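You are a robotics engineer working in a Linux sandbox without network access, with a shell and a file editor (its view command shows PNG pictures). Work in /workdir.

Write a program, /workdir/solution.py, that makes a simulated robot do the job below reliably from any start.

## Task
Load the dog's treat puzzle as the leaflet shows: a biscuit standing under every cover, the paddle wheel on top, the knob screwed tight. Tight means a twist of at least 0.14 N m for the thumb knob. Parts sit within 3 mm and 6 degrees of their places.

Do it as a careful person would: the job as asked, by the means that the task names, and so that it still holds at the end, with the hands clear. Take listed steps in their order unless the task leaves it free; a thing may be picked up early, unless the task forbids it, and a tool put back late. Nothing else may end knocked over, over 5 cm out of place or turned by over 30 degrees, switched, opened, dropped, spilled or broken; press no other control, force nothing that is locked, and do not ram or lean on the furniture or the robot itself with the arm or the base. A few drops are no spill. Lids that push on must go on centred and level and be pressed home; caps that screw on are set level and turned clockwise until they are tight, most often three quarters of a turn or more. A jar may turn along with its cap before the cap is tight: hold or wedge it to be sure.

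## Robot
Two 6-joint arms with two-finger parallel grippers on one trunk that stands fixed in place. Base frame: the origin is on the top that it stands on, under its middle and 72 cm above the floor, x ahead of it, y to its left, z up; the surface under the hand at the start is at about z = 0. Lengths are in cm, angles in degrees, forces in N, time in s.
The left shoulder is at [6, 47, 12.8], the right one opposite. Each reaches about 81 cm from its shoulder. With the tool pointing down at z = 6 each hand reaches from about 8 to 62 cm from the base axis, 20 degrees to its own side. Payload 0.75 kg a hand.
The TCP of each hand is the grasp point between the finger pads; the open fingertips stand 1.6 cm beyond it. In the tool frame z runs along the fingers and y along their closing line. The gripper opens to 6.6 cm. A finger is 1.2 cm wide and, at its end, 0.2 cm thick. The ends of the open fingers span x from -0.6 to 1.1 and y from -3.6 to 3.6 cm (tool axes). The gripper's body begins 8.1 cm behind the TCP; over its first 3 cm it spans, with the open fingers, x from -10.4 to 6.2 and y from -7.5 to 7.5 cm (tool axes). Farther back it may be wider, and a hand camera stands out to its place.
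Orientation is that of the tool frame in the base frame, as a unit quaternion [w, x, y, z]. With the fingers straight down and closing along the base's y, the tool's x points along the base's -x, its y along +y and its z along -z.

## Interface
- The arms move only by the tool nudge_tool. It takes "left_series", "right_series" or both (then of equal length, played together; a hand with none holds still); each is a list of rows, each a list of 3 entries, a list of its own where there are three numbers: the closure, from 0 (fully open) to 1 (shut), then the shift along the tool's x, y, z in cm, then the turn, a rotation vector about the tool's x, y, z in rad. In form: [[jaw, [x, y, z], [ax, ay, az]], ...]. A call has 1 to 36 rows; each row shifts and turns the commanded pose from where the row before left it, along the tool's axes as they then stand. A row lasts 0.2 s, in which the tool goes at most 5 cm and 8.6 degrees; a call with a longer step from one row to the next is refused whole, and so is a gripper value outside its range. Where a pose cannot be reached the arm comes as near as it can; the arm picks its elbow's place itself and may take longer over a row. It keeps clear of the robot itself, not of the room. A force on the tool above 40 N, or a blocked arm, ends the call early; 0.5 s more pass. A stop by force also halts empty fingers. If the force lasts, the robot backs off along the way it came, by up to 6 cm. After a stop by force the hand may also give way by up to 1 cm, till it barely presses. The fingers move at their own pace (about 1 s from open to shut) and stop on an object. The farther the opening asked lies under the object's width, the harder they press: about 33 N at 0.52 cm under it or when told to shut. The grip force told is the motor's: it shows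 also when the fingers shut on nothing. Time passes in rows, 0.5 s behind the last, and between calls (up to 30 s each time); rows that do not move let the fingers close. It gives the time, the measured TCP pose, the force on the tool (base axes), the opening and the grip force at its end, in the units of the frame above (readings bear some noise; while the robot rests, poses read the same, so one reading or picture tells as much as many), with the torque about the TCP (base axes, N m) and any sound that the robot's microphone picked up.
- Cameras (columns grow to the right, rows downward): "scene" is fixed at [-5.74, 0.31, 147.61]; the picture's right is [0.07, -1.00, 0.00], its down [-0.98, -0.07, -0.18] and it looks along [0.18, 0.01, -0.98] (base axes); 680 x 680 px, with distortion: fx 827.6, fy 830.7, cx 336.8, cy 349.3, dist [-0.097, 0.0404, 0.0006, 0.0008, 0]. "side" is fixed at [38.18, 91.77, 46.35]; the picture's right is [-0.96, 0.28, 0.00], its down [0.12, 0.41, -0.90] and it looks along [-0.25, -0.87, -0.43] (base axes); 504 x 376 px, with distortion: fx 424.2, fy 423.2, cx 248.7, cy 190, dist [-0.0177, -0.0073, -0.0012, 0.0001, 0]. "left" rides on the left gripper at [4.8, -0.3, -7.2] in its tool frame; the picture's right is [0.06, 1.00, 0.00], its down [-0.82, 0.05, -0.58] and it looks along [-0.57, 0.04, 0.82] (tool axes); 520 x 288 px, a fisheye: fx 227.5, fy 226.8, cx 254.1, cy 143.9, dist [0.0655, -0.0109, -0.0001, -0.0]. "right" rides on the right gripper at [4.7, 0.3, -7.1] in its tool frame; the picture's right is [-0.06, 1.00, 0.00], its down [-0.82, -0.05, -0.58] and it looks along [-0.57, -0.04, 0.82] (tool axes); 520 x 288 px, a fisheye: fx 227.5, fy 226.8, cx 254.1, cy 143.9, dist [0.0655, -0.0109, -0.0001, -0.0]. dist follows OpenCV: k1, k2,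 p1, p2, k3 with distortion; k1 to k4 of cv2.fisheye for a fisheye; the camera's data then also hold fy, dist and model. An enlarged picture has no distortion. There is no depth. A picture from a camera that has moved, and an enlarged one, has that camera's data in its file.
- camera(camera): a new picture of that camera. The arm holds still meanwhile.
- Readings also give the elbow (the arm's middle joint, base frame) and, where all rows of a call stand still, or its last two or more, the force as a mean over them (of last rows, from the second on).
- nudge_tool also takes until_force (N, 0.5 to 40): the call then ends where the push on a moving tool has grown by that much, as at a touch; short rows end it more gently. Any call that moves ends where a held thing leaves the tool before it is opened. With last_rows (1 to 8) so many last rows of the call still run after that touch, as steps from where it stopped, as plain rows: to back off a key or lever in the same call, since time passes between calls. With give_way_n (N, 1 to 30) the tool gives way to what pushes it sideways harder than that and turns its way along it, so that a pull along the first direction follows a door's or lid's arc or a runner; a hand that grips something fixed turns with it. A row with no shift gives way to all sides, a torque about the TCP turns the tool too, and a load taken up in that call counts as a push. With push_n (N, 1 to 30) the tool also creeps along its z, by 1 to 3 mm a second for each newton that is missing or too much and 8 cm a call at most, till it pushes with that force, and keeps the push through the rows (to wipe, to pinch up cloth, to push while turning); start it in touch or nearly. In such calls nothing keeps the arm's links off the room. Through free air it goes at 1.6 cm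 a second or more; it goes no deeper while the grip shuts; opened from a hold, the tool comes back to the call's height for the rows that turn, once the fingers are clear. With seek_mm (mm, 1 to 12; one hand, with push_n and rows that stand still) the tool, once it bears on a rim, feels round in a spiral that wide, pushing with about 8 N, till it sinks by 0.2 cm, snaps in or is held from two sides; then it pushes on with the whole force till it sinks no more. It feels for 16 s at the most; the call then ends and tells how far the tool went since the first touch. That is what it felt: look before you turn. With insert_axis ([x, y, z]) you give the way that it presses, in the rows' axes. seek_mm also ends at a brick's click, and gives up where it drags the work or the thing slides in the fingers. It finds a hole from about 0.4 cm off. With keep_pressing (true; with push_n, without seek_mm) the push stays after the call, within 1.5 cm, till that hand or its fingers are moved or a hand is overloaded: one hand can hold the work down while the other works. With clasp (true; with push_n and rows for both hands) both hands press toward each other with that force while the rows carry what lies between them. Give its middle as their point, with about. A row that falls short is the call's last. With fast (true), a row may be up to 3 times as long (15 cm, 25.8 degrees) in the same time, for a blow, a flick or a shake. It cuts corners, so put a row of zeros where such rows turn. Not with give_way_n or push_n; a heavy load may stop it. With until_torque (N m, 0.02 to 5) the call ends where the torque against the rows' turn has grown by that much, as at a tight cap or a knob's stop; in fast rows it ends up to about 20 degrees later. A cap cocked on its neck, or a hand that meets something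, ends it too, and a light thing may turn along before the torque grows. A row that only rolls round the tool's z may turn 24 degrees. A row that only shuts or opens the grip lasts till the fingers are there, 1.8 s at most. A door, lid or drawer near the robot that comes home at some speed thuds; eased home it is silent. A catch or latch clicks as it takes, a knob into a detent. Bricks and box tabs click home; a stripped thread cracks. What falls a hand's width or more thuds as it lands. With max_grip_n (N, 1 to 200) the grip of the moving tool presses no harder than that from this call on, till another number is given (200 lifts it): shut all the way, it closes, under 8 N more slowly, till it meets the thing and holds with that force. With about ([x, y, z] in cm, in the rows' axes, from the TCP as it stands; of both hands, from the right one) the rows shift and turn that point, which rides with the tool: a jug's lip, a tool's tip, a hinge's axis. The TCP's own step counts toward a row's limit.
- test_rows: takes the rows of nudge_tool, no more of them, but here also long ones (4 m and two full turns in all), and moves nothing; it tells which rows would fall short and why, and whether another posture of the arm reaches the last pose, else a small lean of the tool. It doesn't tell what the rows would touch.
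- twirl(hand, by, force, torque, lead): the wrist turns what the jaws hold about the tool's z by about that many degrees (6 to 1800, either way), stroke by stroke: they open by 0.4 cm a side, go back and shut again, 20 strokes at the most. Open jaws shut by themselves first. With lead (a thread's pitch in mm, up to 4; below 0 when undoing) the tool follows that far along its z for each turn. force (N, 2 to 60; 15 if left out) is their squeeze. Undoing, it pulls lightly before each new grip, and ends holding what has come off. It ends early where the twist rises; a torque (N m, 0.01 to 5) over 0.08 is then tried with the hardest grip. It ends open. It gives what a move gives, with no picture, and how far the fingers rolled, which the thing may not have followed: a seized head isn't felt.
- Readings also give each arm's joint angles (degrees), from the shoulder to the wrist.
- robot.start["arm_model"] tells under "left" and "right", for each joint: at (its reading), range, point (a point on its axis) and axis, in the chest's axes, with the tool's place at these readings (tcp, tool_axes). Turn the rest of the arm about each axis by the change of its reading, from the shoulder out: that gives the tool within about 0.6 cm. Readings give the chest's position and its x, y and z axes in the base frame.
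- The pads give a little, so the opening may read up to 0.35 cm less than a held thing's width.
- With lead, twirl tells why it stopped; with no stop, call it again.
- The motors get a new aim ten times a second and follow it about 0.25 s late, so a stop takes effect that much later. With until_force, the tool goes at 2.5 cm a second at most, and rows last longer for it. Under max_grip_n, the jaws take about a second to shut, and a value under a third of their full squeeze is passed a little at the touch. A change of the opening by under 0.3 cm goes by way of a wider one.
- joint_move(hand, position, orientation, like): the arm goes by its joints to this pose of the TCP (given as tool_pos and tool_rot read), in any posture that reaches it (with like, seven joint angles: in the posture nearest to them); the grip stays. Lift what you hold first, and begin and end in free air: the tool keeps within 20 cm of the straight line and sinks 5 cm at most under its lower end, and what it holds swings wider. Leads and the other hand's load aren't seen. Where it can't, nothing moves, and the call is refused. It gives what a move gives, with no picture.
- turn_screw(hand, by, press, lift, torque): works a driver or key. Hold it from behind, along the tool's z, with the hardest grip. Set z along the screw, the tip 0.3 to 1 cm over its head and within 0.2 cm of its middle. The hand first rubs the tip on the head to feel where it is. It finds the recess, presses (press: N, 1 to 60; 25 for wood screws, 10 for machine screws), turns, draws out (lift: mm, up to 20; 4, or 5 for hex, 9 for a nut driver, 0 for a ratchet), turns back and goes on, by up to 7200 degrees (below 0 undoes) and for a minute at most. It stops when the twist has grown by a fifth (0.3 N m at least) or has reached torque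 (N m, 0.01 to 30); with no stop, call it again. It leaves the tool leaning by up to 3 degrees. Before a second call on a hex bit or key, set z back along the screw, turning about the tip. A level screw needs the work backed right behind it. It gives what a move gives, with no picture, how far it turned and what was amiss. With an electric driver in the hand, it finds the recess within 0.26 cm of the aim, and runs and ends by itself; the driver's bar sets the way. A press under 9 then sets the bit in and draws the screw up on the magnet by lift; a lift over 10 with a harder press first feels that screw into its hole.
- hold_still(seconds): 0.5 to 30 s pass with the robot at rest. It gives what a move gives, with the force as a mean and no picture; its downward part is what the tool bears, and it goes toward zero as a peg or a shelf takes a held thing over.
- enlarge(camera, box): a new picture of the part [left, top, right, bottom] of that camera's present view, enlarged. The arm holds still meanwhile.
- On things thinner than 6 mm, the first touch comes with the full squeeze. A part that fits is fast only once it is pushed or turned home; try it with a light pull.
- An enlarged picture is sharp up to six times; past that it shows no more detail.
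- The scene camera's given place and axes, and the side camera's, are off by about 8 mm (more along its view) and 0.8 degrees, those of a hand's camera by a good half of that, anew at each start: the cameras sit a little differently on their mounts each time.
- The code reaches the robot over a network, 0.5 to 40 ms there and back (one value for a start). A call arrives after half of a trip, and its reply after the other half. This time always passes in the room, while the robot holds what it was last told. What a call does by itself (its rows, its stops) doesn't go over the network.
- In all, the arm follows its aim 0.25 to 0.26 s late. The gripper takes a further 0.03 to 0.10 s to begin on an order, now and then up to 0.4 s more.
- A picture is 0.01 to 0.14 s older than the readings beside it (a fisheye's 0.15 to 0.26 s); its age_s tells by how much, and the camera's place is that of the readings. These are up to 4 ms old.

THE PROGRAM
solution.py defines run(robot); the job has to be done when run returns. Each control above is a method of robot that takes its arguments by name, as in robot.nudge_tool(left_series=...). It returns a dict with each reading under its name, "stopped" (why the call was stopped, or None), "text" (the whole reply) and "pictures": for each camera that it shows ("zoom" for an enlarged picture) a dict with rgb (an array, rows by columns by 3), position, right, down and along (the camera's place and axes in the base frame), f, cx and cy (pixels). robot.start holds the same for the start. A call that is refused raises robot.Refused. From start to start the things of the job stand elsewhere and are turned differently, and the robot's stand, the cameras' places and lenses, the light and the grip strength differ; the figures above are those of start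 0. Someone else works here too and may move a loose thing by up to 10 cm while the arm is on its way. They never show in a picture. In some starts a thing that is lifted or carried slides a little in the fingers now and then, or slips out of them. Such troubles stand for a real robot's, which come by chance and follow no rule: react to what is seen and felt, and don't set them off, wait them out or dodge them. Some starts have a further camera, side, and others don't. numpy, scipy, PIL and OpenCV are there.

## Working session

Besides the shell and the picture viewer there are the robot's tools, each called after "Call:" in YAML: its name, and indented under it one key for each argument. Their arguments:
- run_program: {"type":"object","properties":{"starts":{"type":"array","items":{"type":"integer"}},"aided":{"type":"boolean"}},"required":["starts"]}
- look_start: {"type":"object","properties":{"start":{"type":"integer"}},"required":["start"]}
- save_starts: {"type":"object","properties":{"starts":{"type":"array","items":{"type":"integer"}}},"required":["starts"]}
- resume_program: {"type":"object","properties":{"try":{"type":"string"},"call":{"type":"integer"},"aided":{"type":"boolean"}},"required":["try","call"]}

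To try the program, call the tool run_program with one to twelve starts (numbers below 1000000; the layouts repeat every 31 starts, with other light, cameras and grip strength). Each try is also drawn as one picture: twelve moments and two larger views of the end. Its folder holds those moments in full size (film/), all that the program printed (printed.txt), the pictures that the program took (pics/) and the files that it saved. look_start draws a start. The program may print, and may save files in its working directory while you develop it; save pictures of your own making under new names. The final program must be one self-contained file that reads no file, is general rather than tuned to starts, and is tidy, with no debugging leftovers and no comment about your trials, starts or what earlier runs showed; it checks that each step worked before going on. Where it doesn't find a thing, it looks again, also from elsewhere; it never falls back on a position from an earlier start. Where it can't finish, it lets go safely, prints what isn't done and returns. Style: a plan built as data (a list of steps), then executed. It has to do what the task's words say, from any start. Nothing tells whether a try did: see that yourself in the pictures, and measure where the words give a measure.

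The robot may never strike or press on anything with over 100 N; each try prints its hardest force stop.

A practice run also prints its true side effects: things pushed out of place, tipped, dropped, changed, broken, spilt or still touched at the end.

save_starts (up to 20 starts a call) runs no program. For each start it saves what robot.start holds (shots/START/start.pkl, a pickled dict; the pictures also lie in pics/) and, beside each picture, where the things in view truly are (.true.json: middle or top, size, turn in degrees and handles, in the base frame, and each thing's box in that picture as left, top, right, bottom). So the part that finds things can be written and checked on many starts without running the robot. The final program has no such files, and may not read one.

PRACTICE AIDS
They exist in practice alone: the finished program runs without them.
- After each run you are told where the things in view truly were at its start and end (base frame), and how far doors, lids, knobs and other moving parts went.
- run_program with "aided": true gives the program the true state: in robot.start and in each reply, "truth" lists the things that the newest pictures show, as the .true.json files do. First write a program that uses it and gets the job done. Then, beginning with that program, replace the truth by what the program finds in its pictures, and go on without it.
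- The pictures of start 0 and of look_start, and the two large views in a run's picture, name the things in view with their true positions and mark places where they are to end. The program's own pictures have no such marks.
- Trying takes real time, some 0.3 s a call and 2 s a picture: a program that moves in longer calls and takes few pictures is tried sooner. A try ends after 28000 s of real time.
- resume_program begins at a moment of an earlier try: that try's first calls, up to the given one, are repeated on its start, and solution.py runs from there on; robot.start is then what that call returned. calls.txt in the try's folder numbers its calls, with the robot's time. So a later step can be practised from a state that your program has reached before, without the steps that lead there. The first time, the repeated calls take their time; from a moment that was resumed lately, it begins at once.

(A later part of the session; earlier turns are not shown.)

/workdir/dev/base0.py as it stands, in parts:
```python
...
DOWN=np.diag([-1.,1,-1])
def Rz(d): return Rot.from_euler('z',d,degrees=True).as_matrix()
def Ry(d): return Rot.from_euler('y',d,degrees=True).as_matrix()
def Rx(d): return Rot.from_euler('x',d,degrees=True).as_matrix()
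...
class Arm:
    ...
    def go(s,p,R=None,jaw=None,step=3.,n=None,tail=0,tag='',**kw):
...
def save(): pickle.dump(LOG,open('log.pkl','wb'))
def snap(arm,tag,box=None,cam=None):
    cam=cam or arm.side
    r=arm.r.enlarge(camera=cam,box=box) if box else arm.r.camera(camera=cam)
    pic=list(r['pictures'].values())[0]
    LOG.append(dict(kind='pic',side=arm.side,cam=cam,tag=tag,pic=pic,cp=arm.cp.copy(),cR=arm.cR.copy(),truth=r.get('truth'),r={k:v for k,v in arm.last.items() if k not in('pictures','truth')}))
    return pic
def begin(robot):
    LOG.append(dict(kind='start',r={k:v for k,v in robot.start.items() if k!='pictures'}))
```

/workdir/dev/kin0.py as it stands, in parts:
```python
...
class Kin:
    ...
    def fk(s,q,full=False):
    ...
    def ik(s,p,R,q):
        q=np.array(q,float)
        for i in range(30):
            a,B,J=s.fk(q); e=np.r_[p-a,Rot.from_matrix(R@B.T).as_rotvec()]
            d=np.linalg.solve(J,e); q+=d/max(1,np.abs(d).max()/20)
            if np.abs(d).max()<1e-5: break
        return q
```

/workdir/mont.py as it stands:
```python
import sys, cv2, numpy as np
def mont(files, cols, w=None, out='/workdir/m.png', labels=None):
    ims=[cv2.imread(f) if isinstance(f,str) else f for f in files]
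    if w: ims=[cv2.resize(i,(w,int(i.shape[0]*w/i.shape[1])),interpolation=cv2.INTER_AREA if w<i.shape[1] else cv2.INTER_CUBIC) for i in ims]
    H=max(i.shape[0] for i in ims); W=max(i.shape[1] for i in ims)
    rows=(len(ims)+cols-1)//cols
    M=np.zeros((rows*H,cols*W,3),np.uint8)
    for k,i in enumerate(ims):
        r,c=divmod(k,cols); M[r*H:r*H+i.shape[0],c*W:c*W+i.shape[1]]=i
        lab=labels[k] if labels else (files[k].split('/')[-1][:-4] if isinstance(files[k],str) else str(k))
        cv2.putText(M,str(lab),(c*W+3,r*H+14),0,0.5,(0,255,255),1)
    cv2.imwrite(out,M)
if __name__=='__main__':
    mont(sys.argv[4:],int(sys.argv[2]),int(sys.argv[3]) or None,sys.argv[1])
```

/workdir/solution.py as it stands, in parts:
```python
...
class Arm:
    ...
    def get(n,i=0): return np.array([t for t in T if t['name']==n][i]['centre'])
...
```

View /workdir/m.png

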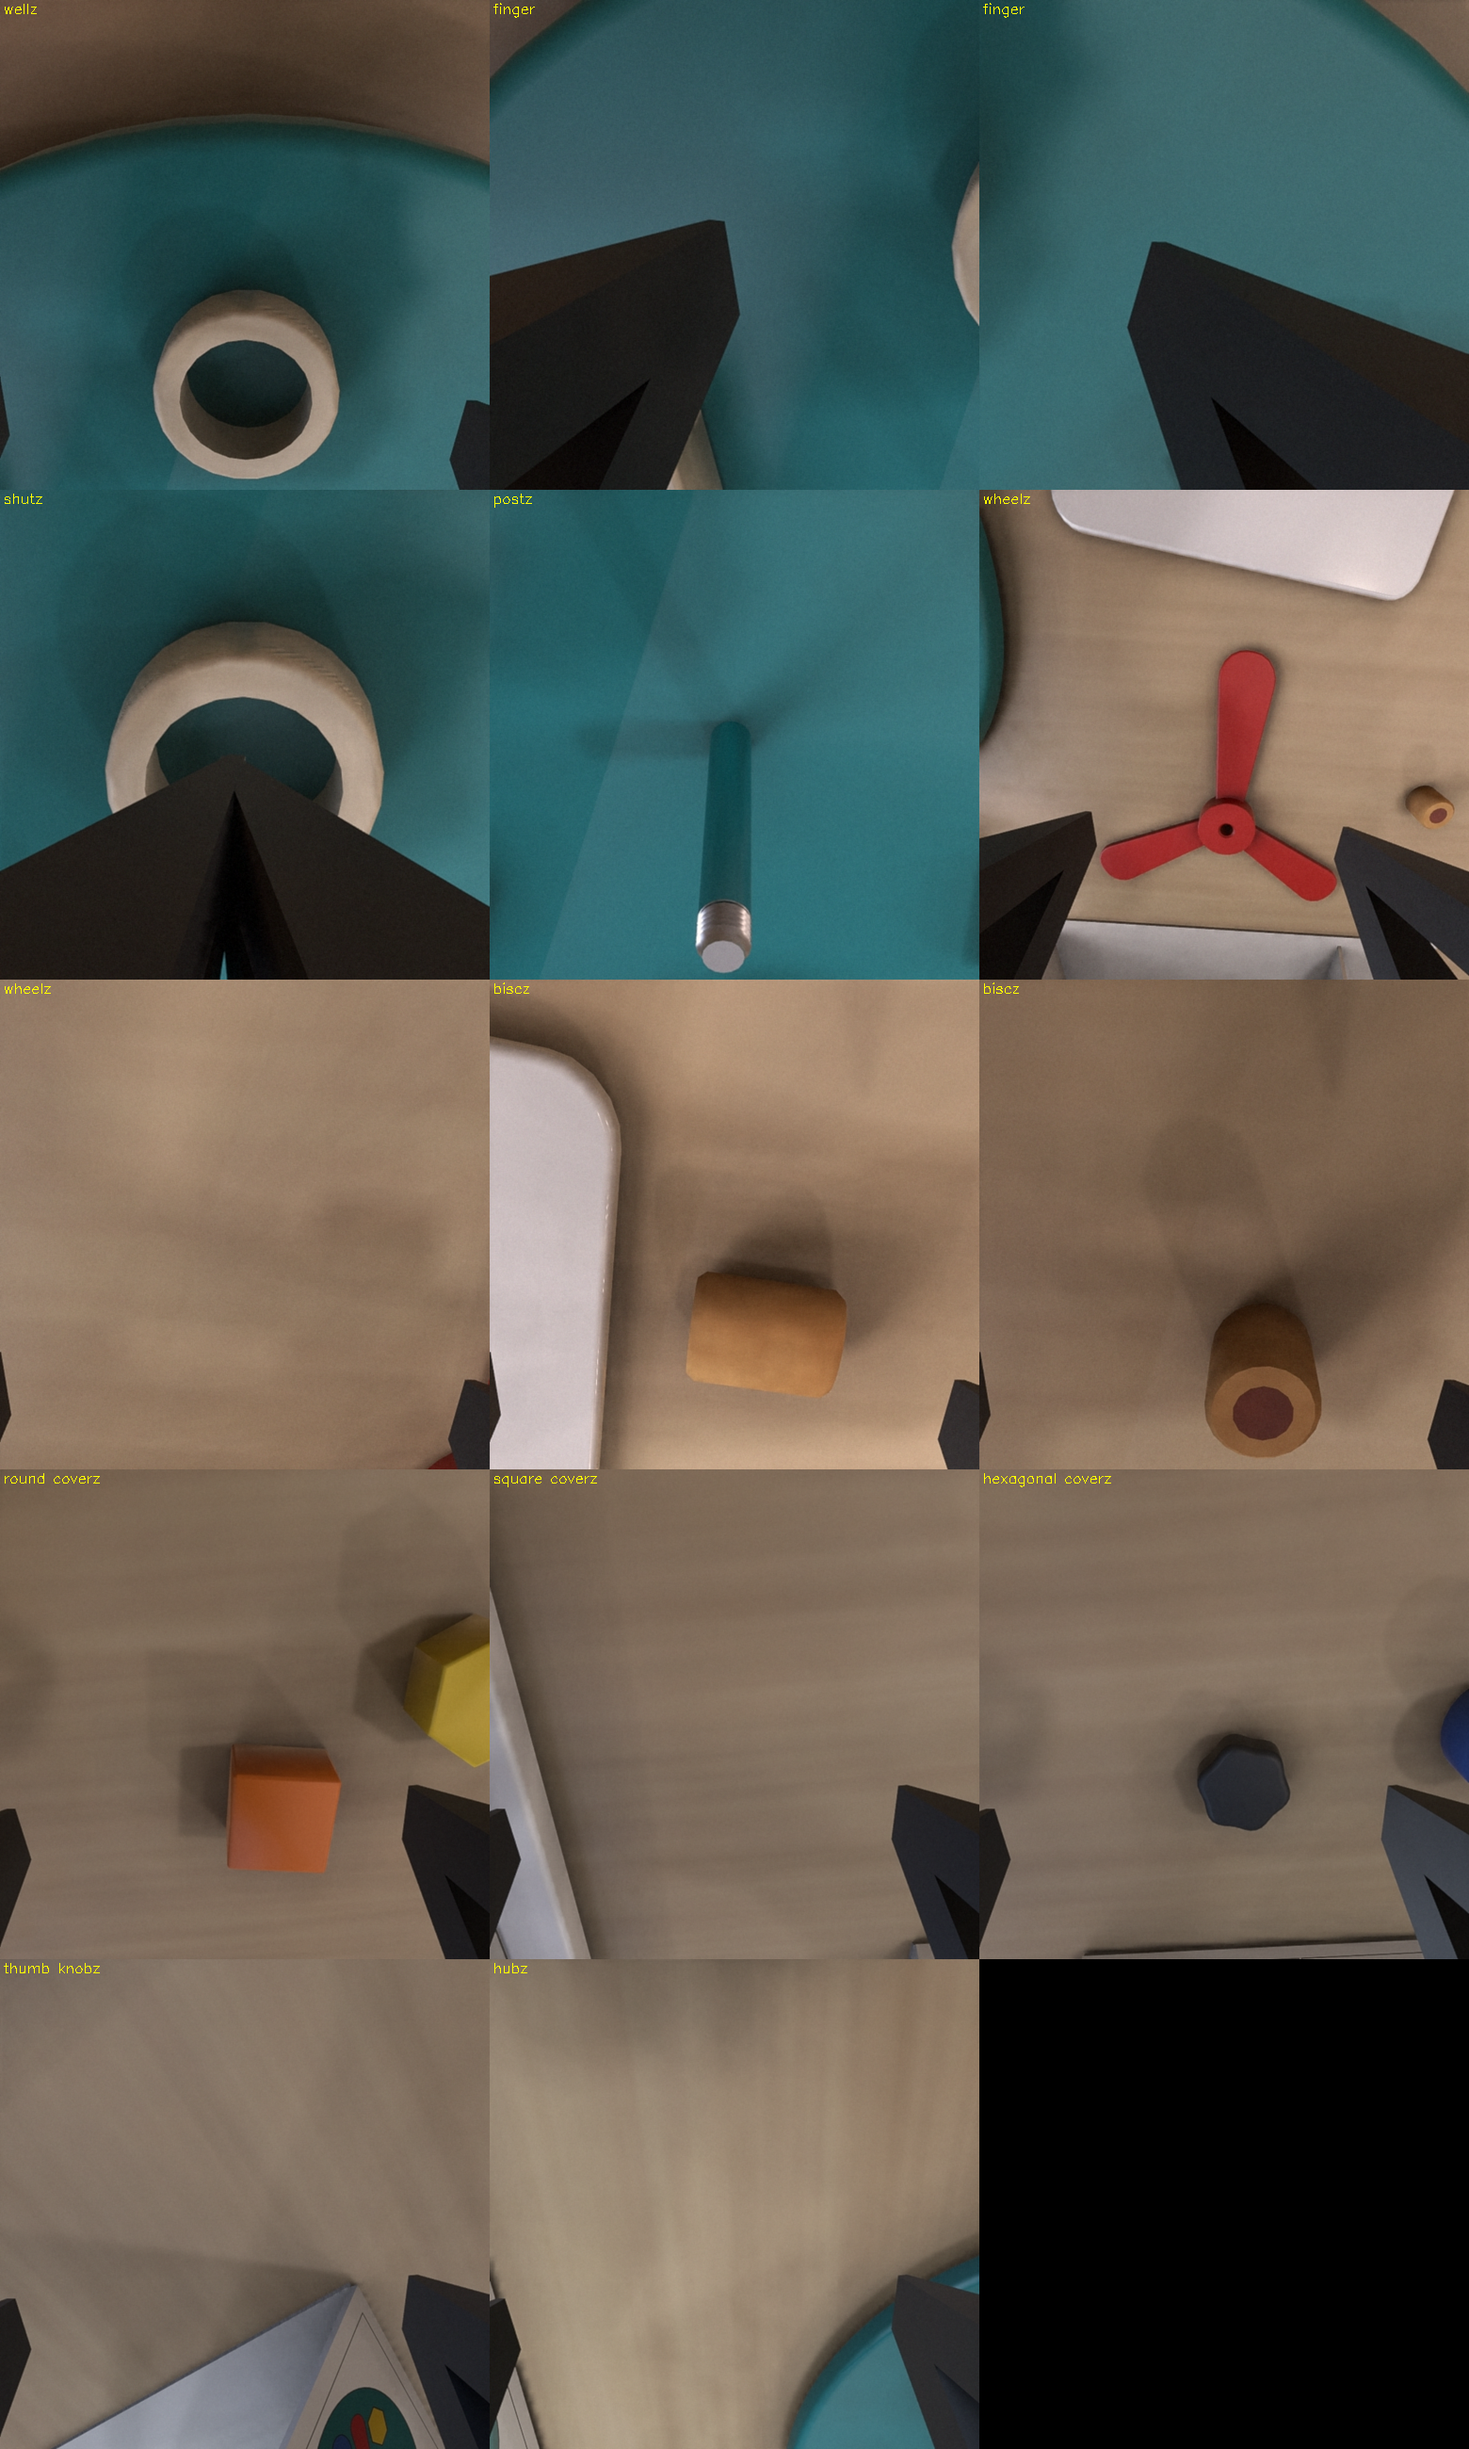

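```bash
cd /workdir; python3 - <<'E'
import pickle,glob
from mont import *
d=sorted(glob.glob('runs/*'))[-1]; print(d)
for e in pickle.load(open(d+'/log.pkl','rb')):
    if e['kind']=='go' and e['r']['stopped']: print(e['r']['text'])
f=sorted(glob.glob(d+'/film/*')); print(f)
mont([f[7],'shots/4/pics/000_side.png','shots/9/pics/000_side.png','shots/12/pics/000_side.png'],2,640,'m.png')
for i in range(20):
    s=pickle.load(open(f'shots/{i}/start.pkl','rb')); print(i,s['right_joint angles'],s['right_elbow'],s['pictures']['side']['position'])
E
```

```text
runs/004_start0
t: 49.4
left_tool_pos: [24.72, 40.02, 24.68]
left_tool_rot: [0.0, 0.002, 1.0, -0.004]
left_contact_force: [1.9, -1.2, 1.7]
left_moment: [0.1, 0.08, 0.0]
left_finger_gap: 6.55
left_grip_force: 0.0
left_joint angles: [19.9, -30.2, 0.0, 114.6, 0.5, 95.5, 19.7]
left_elbow: [-3.29, 50.41, 41.71]
right_tool_pos: [23.04, -37.26, 23.14]
right_tool_rot: [-0.002, 0.014, 1.0, 0.005]
right_contact_force: [1.0, 0.5, -2.2]
right_moment: [0.09, 0.03, -0.12]
right_finger_gap: 6.59
right_grip_force: 0.2
right_joint angles: [29.2, -31.1, 0.0, 118.2, 0.6, 92.8, 30.7]
right_elbow: [-3.08, -52.11, 41.6]
right joints allow a turn about the tool's z of: [140.0, -200.0]
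the right upper arm leant on something, up to 40 N
chest position: [0.01, 0.0, 12.82]
chest axes: [[1.0, 0.0, -0.0001], [0.0, 1.0, 0.0], [0.0001, 0.0, 1.0]]
hardest press of base, trunk or arm so far: 36 N
stops so far: 1
stopped in row 4 (right hand): the arm was blocked (upper arm on something outside); the commanded pose is now the measured one
['runs/004_start0/film/00_0s.png', 'runs/004_start0/film/01_6s.png', 'runs/004_start0/film/02_14s.png', 'runs/004_start0/film/03_20s.png', 'runs/004_start0/film/04_27s.png', 'runs/004_start0/film/05_33s.png', 'runs/004_start0/film/06_46s.png', 'runs/004_start0/film/07_51s.png', 'runs/004_start0/film/08_57s.png', 'runs/004_start0/film/09_64s.png', 'runs/004_start0/film/10_69s.png', 'runs/004_start0/film/11_73s.png']
0 [50.4, 8.1, 0.0, 76.3, 0.0, 96.7, 50.0] [12.41, -39.18, 41.7] [38.18 91.77 46.35]
1 [23.9, -6.5, 0.0, 83.3, 0.1, 104.4, 23.8] [8.3, -46.02, 43.29] [72.   70.96 57.06]
2 [38.1, -2.7, 0.0, 88.3, 0.0, 95.6, 38.0] [9.62, -44.2, 43.1] [41.29 84.87 47.6 ]
3 [28.7, -7.8, 0.0, 87.3, 0.1, 101.4, 28.6] [7.61, -46.13, 43.32] [64.37 74.95 48.49]
4 [8.6, -23.6, 0.0, 111.2, 0.0, 93.4, 8.6] [-0.49, -48.01, 42.72] [-40.62  68.67  58.46]
5 [0.1, -3.9, 0.0, 95.8, -0.1, 89.3, -0.3] [9.91, -47.02, 43.1] [59.87 83.87 35.84]
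6 [48.9, -4.2, 0.0, 74.3, 0.1, 111.0, 48.7] [8.52, -44.2, 43.2] [25.35 81.42 45.92]
7 [16.3, -3.3, 0.0, 82.4, -0.1, 102.0, 16.2] [10.1, -45.8, 43.11] [ 5.9  94.04 43.87]
8 [51.1, 11.8, 0.0, 77.2, 0.2, 92.1, 50.7] [13.49, -37.69, 41.0] [60.29 84.08 34.89]
9 [38.4, -2.0, 0.0, 91.5, 0.1, 91.6, 38.1] [9.8, -43.98, 43.01] [ -0.83 -11.64 112.06]
10 [12.1, 2.9, 0.0, 83.9, 0.0, 94.3, 12.0] [13.3, -45.43, 42.5] [ 58.69 112.95  44.27]
11 [52.7, 20.1, 0.0, 62.0, 0.1, 99.2, 52.2] [15.59, -34.4, 38.91] [  7.44  -5.38 111.3 ]
12 [30.0, 3.9, 0.0, 84.5, 0.1, 92.8, 29.8] [12.9, -43.0, 42.3] [ -8.16 -48.17  93.51]
13 [26.2, -9.5, 0.0, 93.9, 0.0, 96.8, 26.0] [6.79, -46.61, 43.41] [53.09 82.74 46.12]
14 [20.1, 3.7, 0.0, 84.8, -0.1, 92.7, 20.0] [13.42, -44.3, 42.39] [69.66 62.97 56.51]
15 [32.7, -3.3, 0.0, 85.9, -0.1, 98.5, 32.4] [9.6, -44.7, 43.11] [39.03 85.14 37.33]
16 [36.3, -9.0, 0.0, 78.9, 0.1, 111.3, 36.2] [6.9, -46.31, 43.43] [-34.74  72.89  52.38]
17 [36.7, -7.5, 0.0, 80.6, 0.0, 108.0, 36.5] [7.62, -45.79, 43.31] [-40.36 105.26  73.54]
18 [2.9, -10.5, 0.0, 92.9, -0.1, 98.6, 2.9] [6.39, -47.01, 43.39] [-61.19  99.58  57.72]
19 [24.9, -13.5, 0.0, 98.2, 0.1, 96.4, 24.7] [4.92, -47.5, 43.4] [ 4.01 94.51 42.68]
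```

View /workdir/m.png

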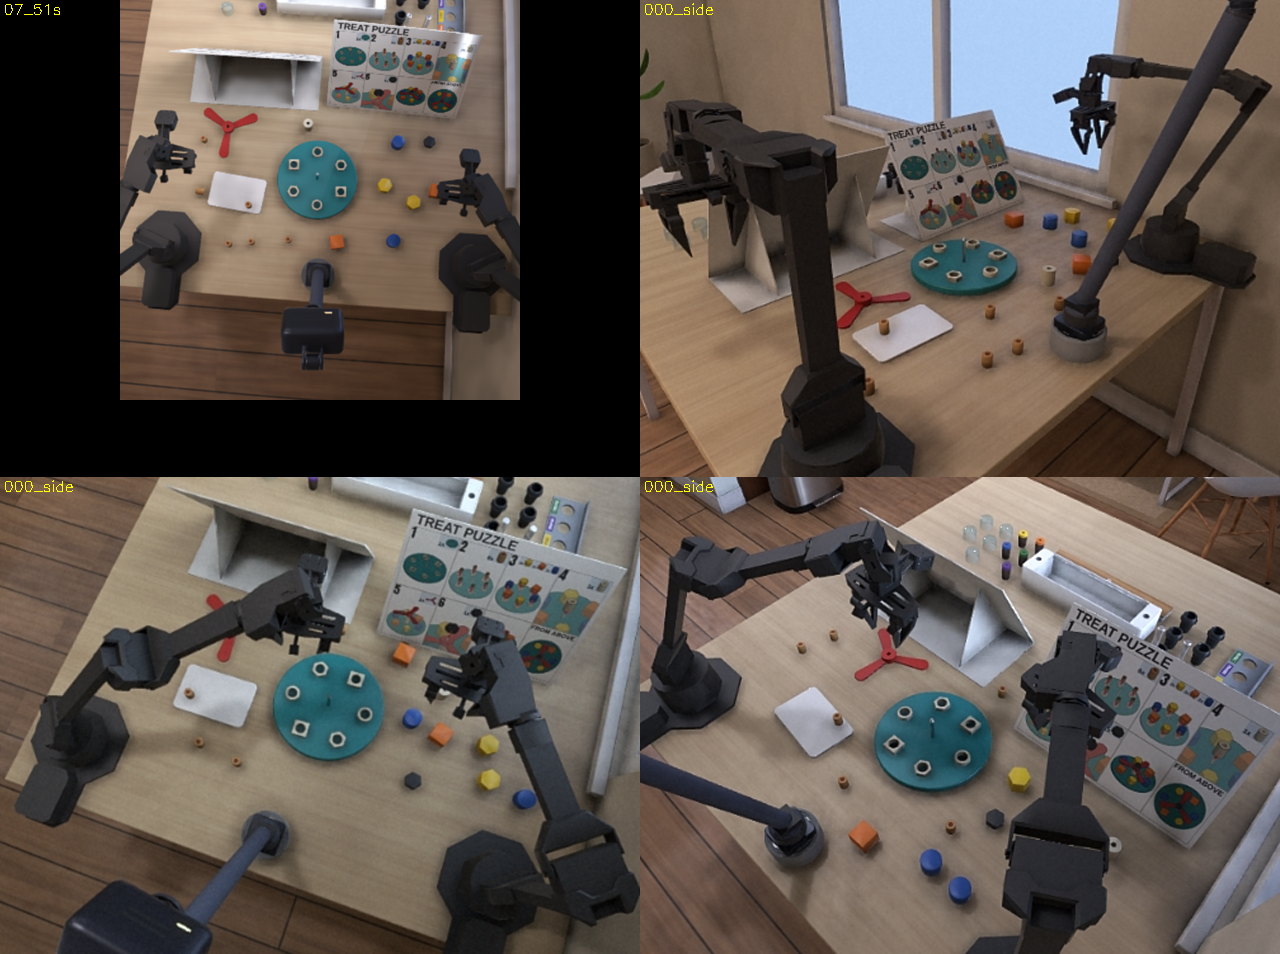

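```bash
cd /workdir; cat > dev/cam0.py <<'E'
import numpy as np, cv2
def proj(pic,P):
    R=np.array([pic['right'],pic['down'],pic['along']],float)
    X=(np.asarray(P,float)-pic['position'])@R.T
    x,y=X[...,0]/X[...,2],X[...,1]/X[...,2]
    d=pic.get('dist')
    if d is not None:
        r2=x*x+y*y
        if pic.get('model')=='fisheye':
            r=np.sqrt(r2)+1e-12; th=np.arctan2(r*np.abs(X[...,2]),X[...,2]); t2=th*th
            s=th*(1+t2*(d[0]+t2*(d[1]+t2*(d[2]+t2*d[3]))))/r*np.sign(X[...,2]); x,y=x*s,y*s
        else:
            s=1+r2*(d[0]+r2*(d[1]+r2*d[4])); x,y=x*s+2*d[2]*x*y+d[3]*(r2+2*x*x),y*s+d[2]*(r2+2*y*y)+2*d[3]*x*y
    return np.stack([pic['f']*x+pic['cx'],pic.get('fy',pic['f'])*y+pic['cy']],-1)
def topview(pic,x0,x1,y0,y1,s,z=0):
    X,Y=np.meshgrid(np.arange(x1,x0,-1/s),np.arange(y1,y0,-1/s),indexing='ij')
    uv=proj(pic,np.stack([X,Y,X*0+z],-1)).astype(np.float32)
    return cv2.remap(pic['rgb'],uv[...,0],uv[...,1],cv2.INTER_LINEAR)
E
python3 - <<'E'
import sys; sys.path.insert(0,'dev')
from cam0 import *; from mont import *; import pickle,glob,json
ims=[]
for i in range(20):
    s=pickle.load(open(f'shots/{i}/start.pkl','rb'))
    im=topview(s['pictures']['scene'],-20,75,-75,60,3)[...,::-1].copy()
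    for y in (-60,-50,0,50): cv2.line(im,(int((60-y)*3),0),(int((60-y)*3),400),(0,255,0),1)
    for x in (0,50): cv2.line(im,(0,int((75-x)*3)),(500,int((75-x)*3)),(0,255,0),1)
    ims.append(im)
mont(ims,4,None,'m.png')
E
```

```text
(no output)
```

View /workdir/m.png

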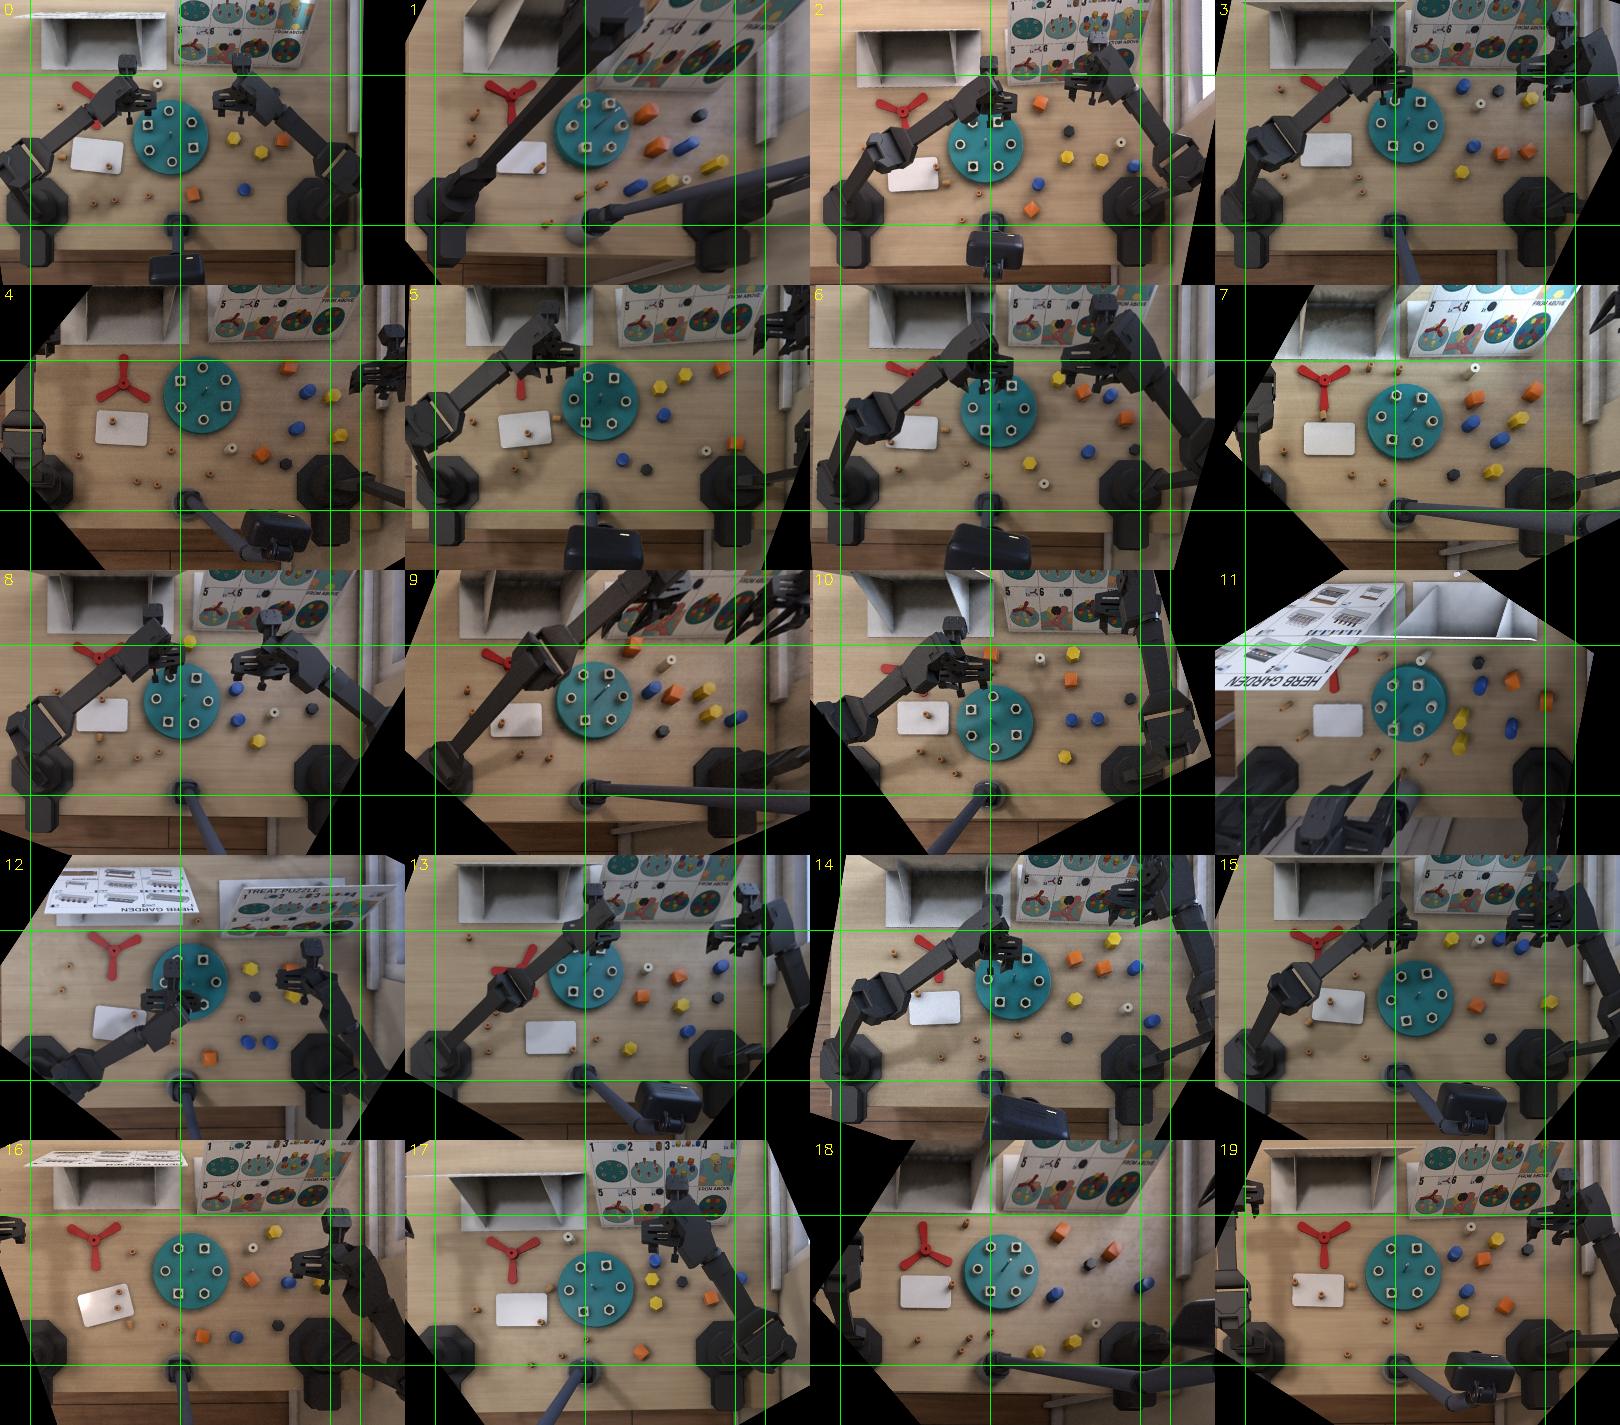

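```bash
cd /workdir; cat dev/base0.py dev/kin0.py > solution.py; cat >> solution.py <<'E'
def run(robot):
    begin(robot)
    T=robot.start['truth']
    b=np.array([t for t in T if 'board' in t['name']][0]['centre'])
    A={'left':Arm(robot,'left'),'right':Arm(robot,'right')}
    rng=np.random.default_rng(int(b[0]*10))
    for side,sg in (('left',1),('right',-1)):
        A[side].go([34,40*sg,26],DOWN)
    for side,sg in (('left',1),('right',-1)):
        a=A[side]; K=Kin(robot.start,side); q=K.ik(a.cp,a.cR,K.at)
        snap(a,'fing',[150,50,360,260])
        n=0
        while n<36:
            p=np.array([rng.uniform(12,38),sg*rng.uniform(-14,34),rng.uniform(13,26)])
            d=b[:2]-p[:2]; dist=np.hypot(*d)
            yaw=np.degrees(np.arctan2(d[1],d[0]))+rng.uniform(-50,50) if dist>6 else rng.uniform(-180,180)
            R=Rz(yaw)@Ry(rng.uniform(-35,35) if n%3==0 else 0)@Rx(rng.uniform(-15,15) if n%6==0 else 0)@DOWN
            cam=p+R@[4.8,0,-7.2]; v=R.T@(np.r_[b[:2],2]-cam)
            ang=np.degrees(np.arctan2(-v[0],v[2]))
            if not 12<ang<45 or abs(v[1])>1.0*v[2]: continue
            ok=True; qq=q
            for s in np.linspace(0,1,12):
                pp=a.cp+(p-a.cp)*s; RR=a.cR@Rot.from_rotvec(Rot.from_matrix(a.cR.T@R).as_rotvec()*s).as_matrix()
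                try: qq=K.ik(pp,RR,qq)
                except Exception: ok=False;break
                w=pp-RR[:,2]*12
                if abs(qq[5])>165 or qq[1]<-10 or qq[2]<20 or qq[4]>120 or qq[4]<25 or abs(qq[3])>60 or np.hypot(*w[:2])<17 or w[0]>40 or np.linalg.norm(K.fk(qq)[0]-pp)>.01: ok=False;break
            if not ok: continue
            q=qq; r=a.go(p,R,step=4.5,tail=2)
            if r['stopped'] or np.linalg.norm(a.p-p)>2.5: print('ABORT',r['text']); save(); return
            snap(a,'cal'); n+=1
        a.go([28,20*sg,26],a.cR); a.go([28,20*sg,26],Rz(-sg*50)@DOWN); a.go([34,40*sg,26],DOWN)
    save()
E
```

```text
(no output)
```

Call:
run_program:
  starts: [0,3,4,6]
  aided: true

```text
start 0: the simulator could not run this start; take another

start 3: the simulator could not run this start; take another

start 4: the simulator could not run this start; take another

start 6: the simulator could not run this start; take another
```

```bash
cd /workdir; ls runs; grep -c left runs/005*/printed.txt; grep -l ABORT runs/*/printed.txt
```

```text
002_start0
003_start0
004_start0
005_start0
005_start3
005_start4
005_start6
runs/005_start0/printed.txt:1
runs/005_start3/printed.txt:1
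runs/005_start4/printed.txt:1
runs/005_start6/printed.txt:1
```

```bash
cd /workdir; ls -la runs/005_start0 runs/005_start0/pics; cat runs/005_start0/printed.txt | cut -c1-300; cat runs/005_start0/calls.txt; ps aux --sort=-%cpu | head -5
timeout 60 python3 - <<'E'
import sys; sys.path.insert(0,'dev')
from kin0 import *
from base0 import DOWN
st=pickle.load(open('shots/0/start.pkl','rb'))
for side,sg in (('left',1),('right',-1)):
    K=Kin(st,side); print(K.ik(np.array([34,40*sg,26.]),DOWN,K.at))
E
```

```text
runs/005_start0:
total 28
drwxr-xr-x 4 agent agent 4096 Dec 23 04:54 .
drwxr-xr-x 9 agent agent 4096 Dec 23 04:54 ..
drwxr-xr-x 2 agent agent 4096 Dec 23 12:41 .link
drwxr-xr-x 2 agent agent 4096 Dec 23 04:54 pics
-rw-r--r-- 1 agent agent  237 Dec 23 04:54 printed.txt
-rw-r--r-- 1 agent agent 5494 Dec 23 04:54 solution.py

runs/005_start0/pics:
total 1656
drwxr-xr-x 2 agent agent   4096 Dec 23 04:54 .
drwxr-xr-x 4 agent agent   4096 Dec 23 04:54 ..
-rw-r--r-- 1 agent agent    270 Jan  1  1970 000_left.json
-rw-r--r-- 1 agent agent 219326 Jan  1  1970 000_left.png
-rw-r--r-- 1 agent agent    272 Jan  1  1970 000_right.json
-rw-r--r-- 1 agent agent 209958 Jan  1  1970 000_right.png
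-rw-r--r-- 1 agent agent    272 Jan  1  1970 000_scene.json
-rw-r--r-- 1 agent agent 606460 Jan  1  1970 000_scene.png
-rw-r--r-- 1 agent agent    273 Jan  1  1970 000_side.json
-rw-r--r-- 1 agent agent 253953 Jan  1  1970 000_side.png
-rw-r--r-- 1 agent agent    195 Jan  1  1970 003_zoom.json
-rw-r--r-- 1 agent agent 361597 Jan  1  1970 003_zoom.png
 left t 2.4 rt 2.4 cmd [34. 40. 26.] err [ 0.2  -0.06 -0.06] [-0.46  0.34  0.34] F [6.7, -2.5, 3.5] gap 6.59 None []
 right t 4.5 rt 2.4 cmd [ 34. -40.  26.] err [ 0.22  0.06 -0.14] [ 0.46  0.   -0.11] F [6.7, 2.1, 3.2] gap 6.59 None []
USER       PID %CPU %MEM    VSZ   RSS TTY      STAT START   TIME COMMAND
root      1321  0.1  0.0      0     0 ?        I    12:41   0:00 [kdamond.0]
root      1246  0.1  0.0      0     0 ?        I    12:41   0:00 [kworker/0:2-virtio_vsock]
root      1247  0.0  0.0      0     0 ?        I    12:41   0:00 [kworker/1:1-events]
[ 1.40367937e+01 -1.31784260e+01  9.82334166e+01  1.33469971e-02
  9.49822567e+01  1.40059967e+01]
[ 1.40481590e+01 -1.31353953e+01  9.81959405e+01  1.44132460e-02
  9.49834355e+01  1.39844965e+01]cat: runs/005_start0/calls.txt: No such file or directory
```

```bash
cd /workdir; cat > dev/mock.py <<'E'
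"""Kinematic stand-in for dry runs of experiment scripts."""
import sys,pickle,json,glob,numpy as np
from scipy.spatial.transform import Rotation as Rot
class Mock:
    class Refused(Exception): pass
    def __init__(s,n):
        s.start=pickle.load(open(f'/workdir/shots/{n}/start.pkl','rb')); T={}
        for f in glob.glob(f'/workdir/shots/{n}/pics/*.true.json'):
            for t in json.load(open(f))['things']: T[(t['name'],tuple(t['centre']))]=t
        s.start['truth']=list(T.values()); s.r={k:v for k,v in s.start.items()}; s.r['pictures']={}; s.n=0
    def nudge_tool(s,**kw):
        s.n+=1
        for side in ('left','right'):
            rows=kw.get(side+'_series')
            if not rows: continue
            assert 1<=len(rows)<=36
            p=np.array(s.r[side+'_tool_pos']); q=s.r[side+'_tool_rot']; R=Rot.from_quat([*q[1:],q[0]])
            for j,d,w in rows:
                assert np.linalg.norm(d)<=5.0001 and (np.linalg.norm(w)<=0.1501 or abs(w[0])+abs(w[1])+np.linalg.norm(d)<1e-6),(d,w)
                p=p+R.apply(d); R=R*Rot.from_rotvec(w)
            q=R.as_quat(); s.r[side+'_tool_pos']=p.tolist(); s.r[side+'_tool_rot']=[q[3],*q[:3]]
        return dict(s.r)
    def camera(s,camera): return dict(s.r,pictures={camera:s.start['pictures'][camera]})
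    def enlarge(s,camera,box): return dict(s.r,pictures={'zoom':s.start['pictures'][camera]})
    def hold_still(s,seconds): return dict(s.r)
if __name__=='__main__':
    import os; sys.path.insert(0,'/workdir'); os.makedirs('/tmp/mock',exist_ok=True); os.chdir('/tmp/mock')
    import solution
    for n in sys.argv[1:]:
        m=Mock(int(n)); solution.run(m); print('MOCK DONE',n,m.n)
E
python3 - <<'E'
s=open('/workdir/solution.py').read()
s=s.replace("def run(robot):\n    begin(robot)","def run(robot):\n    import signal\n    try: signal.alarm(900)\n    except Exception as e: print('no alarm',e)\n    begin(robot)")
s=s.replace("        while n<36:\n","        for attempt in range(3000):\n            if n>=30: break\n").replace("qq[1]<-10","qq[1]<-14 or qq[1]<-10 and s>.3")
open('/workdir/solution.py','w').write(s)
E
time timeout 200 python3 dev/mock.py 0 3 4 6 | grep -E "MOCK|ABORT|Error"
```

```text
MOCK DONE 0 68
MOCK DONE 3 68
MOCK DONE 4 68
MOCK DONE 6 68
real	0m11.784s
user	0m11.841s
sys	0m0.137s
```

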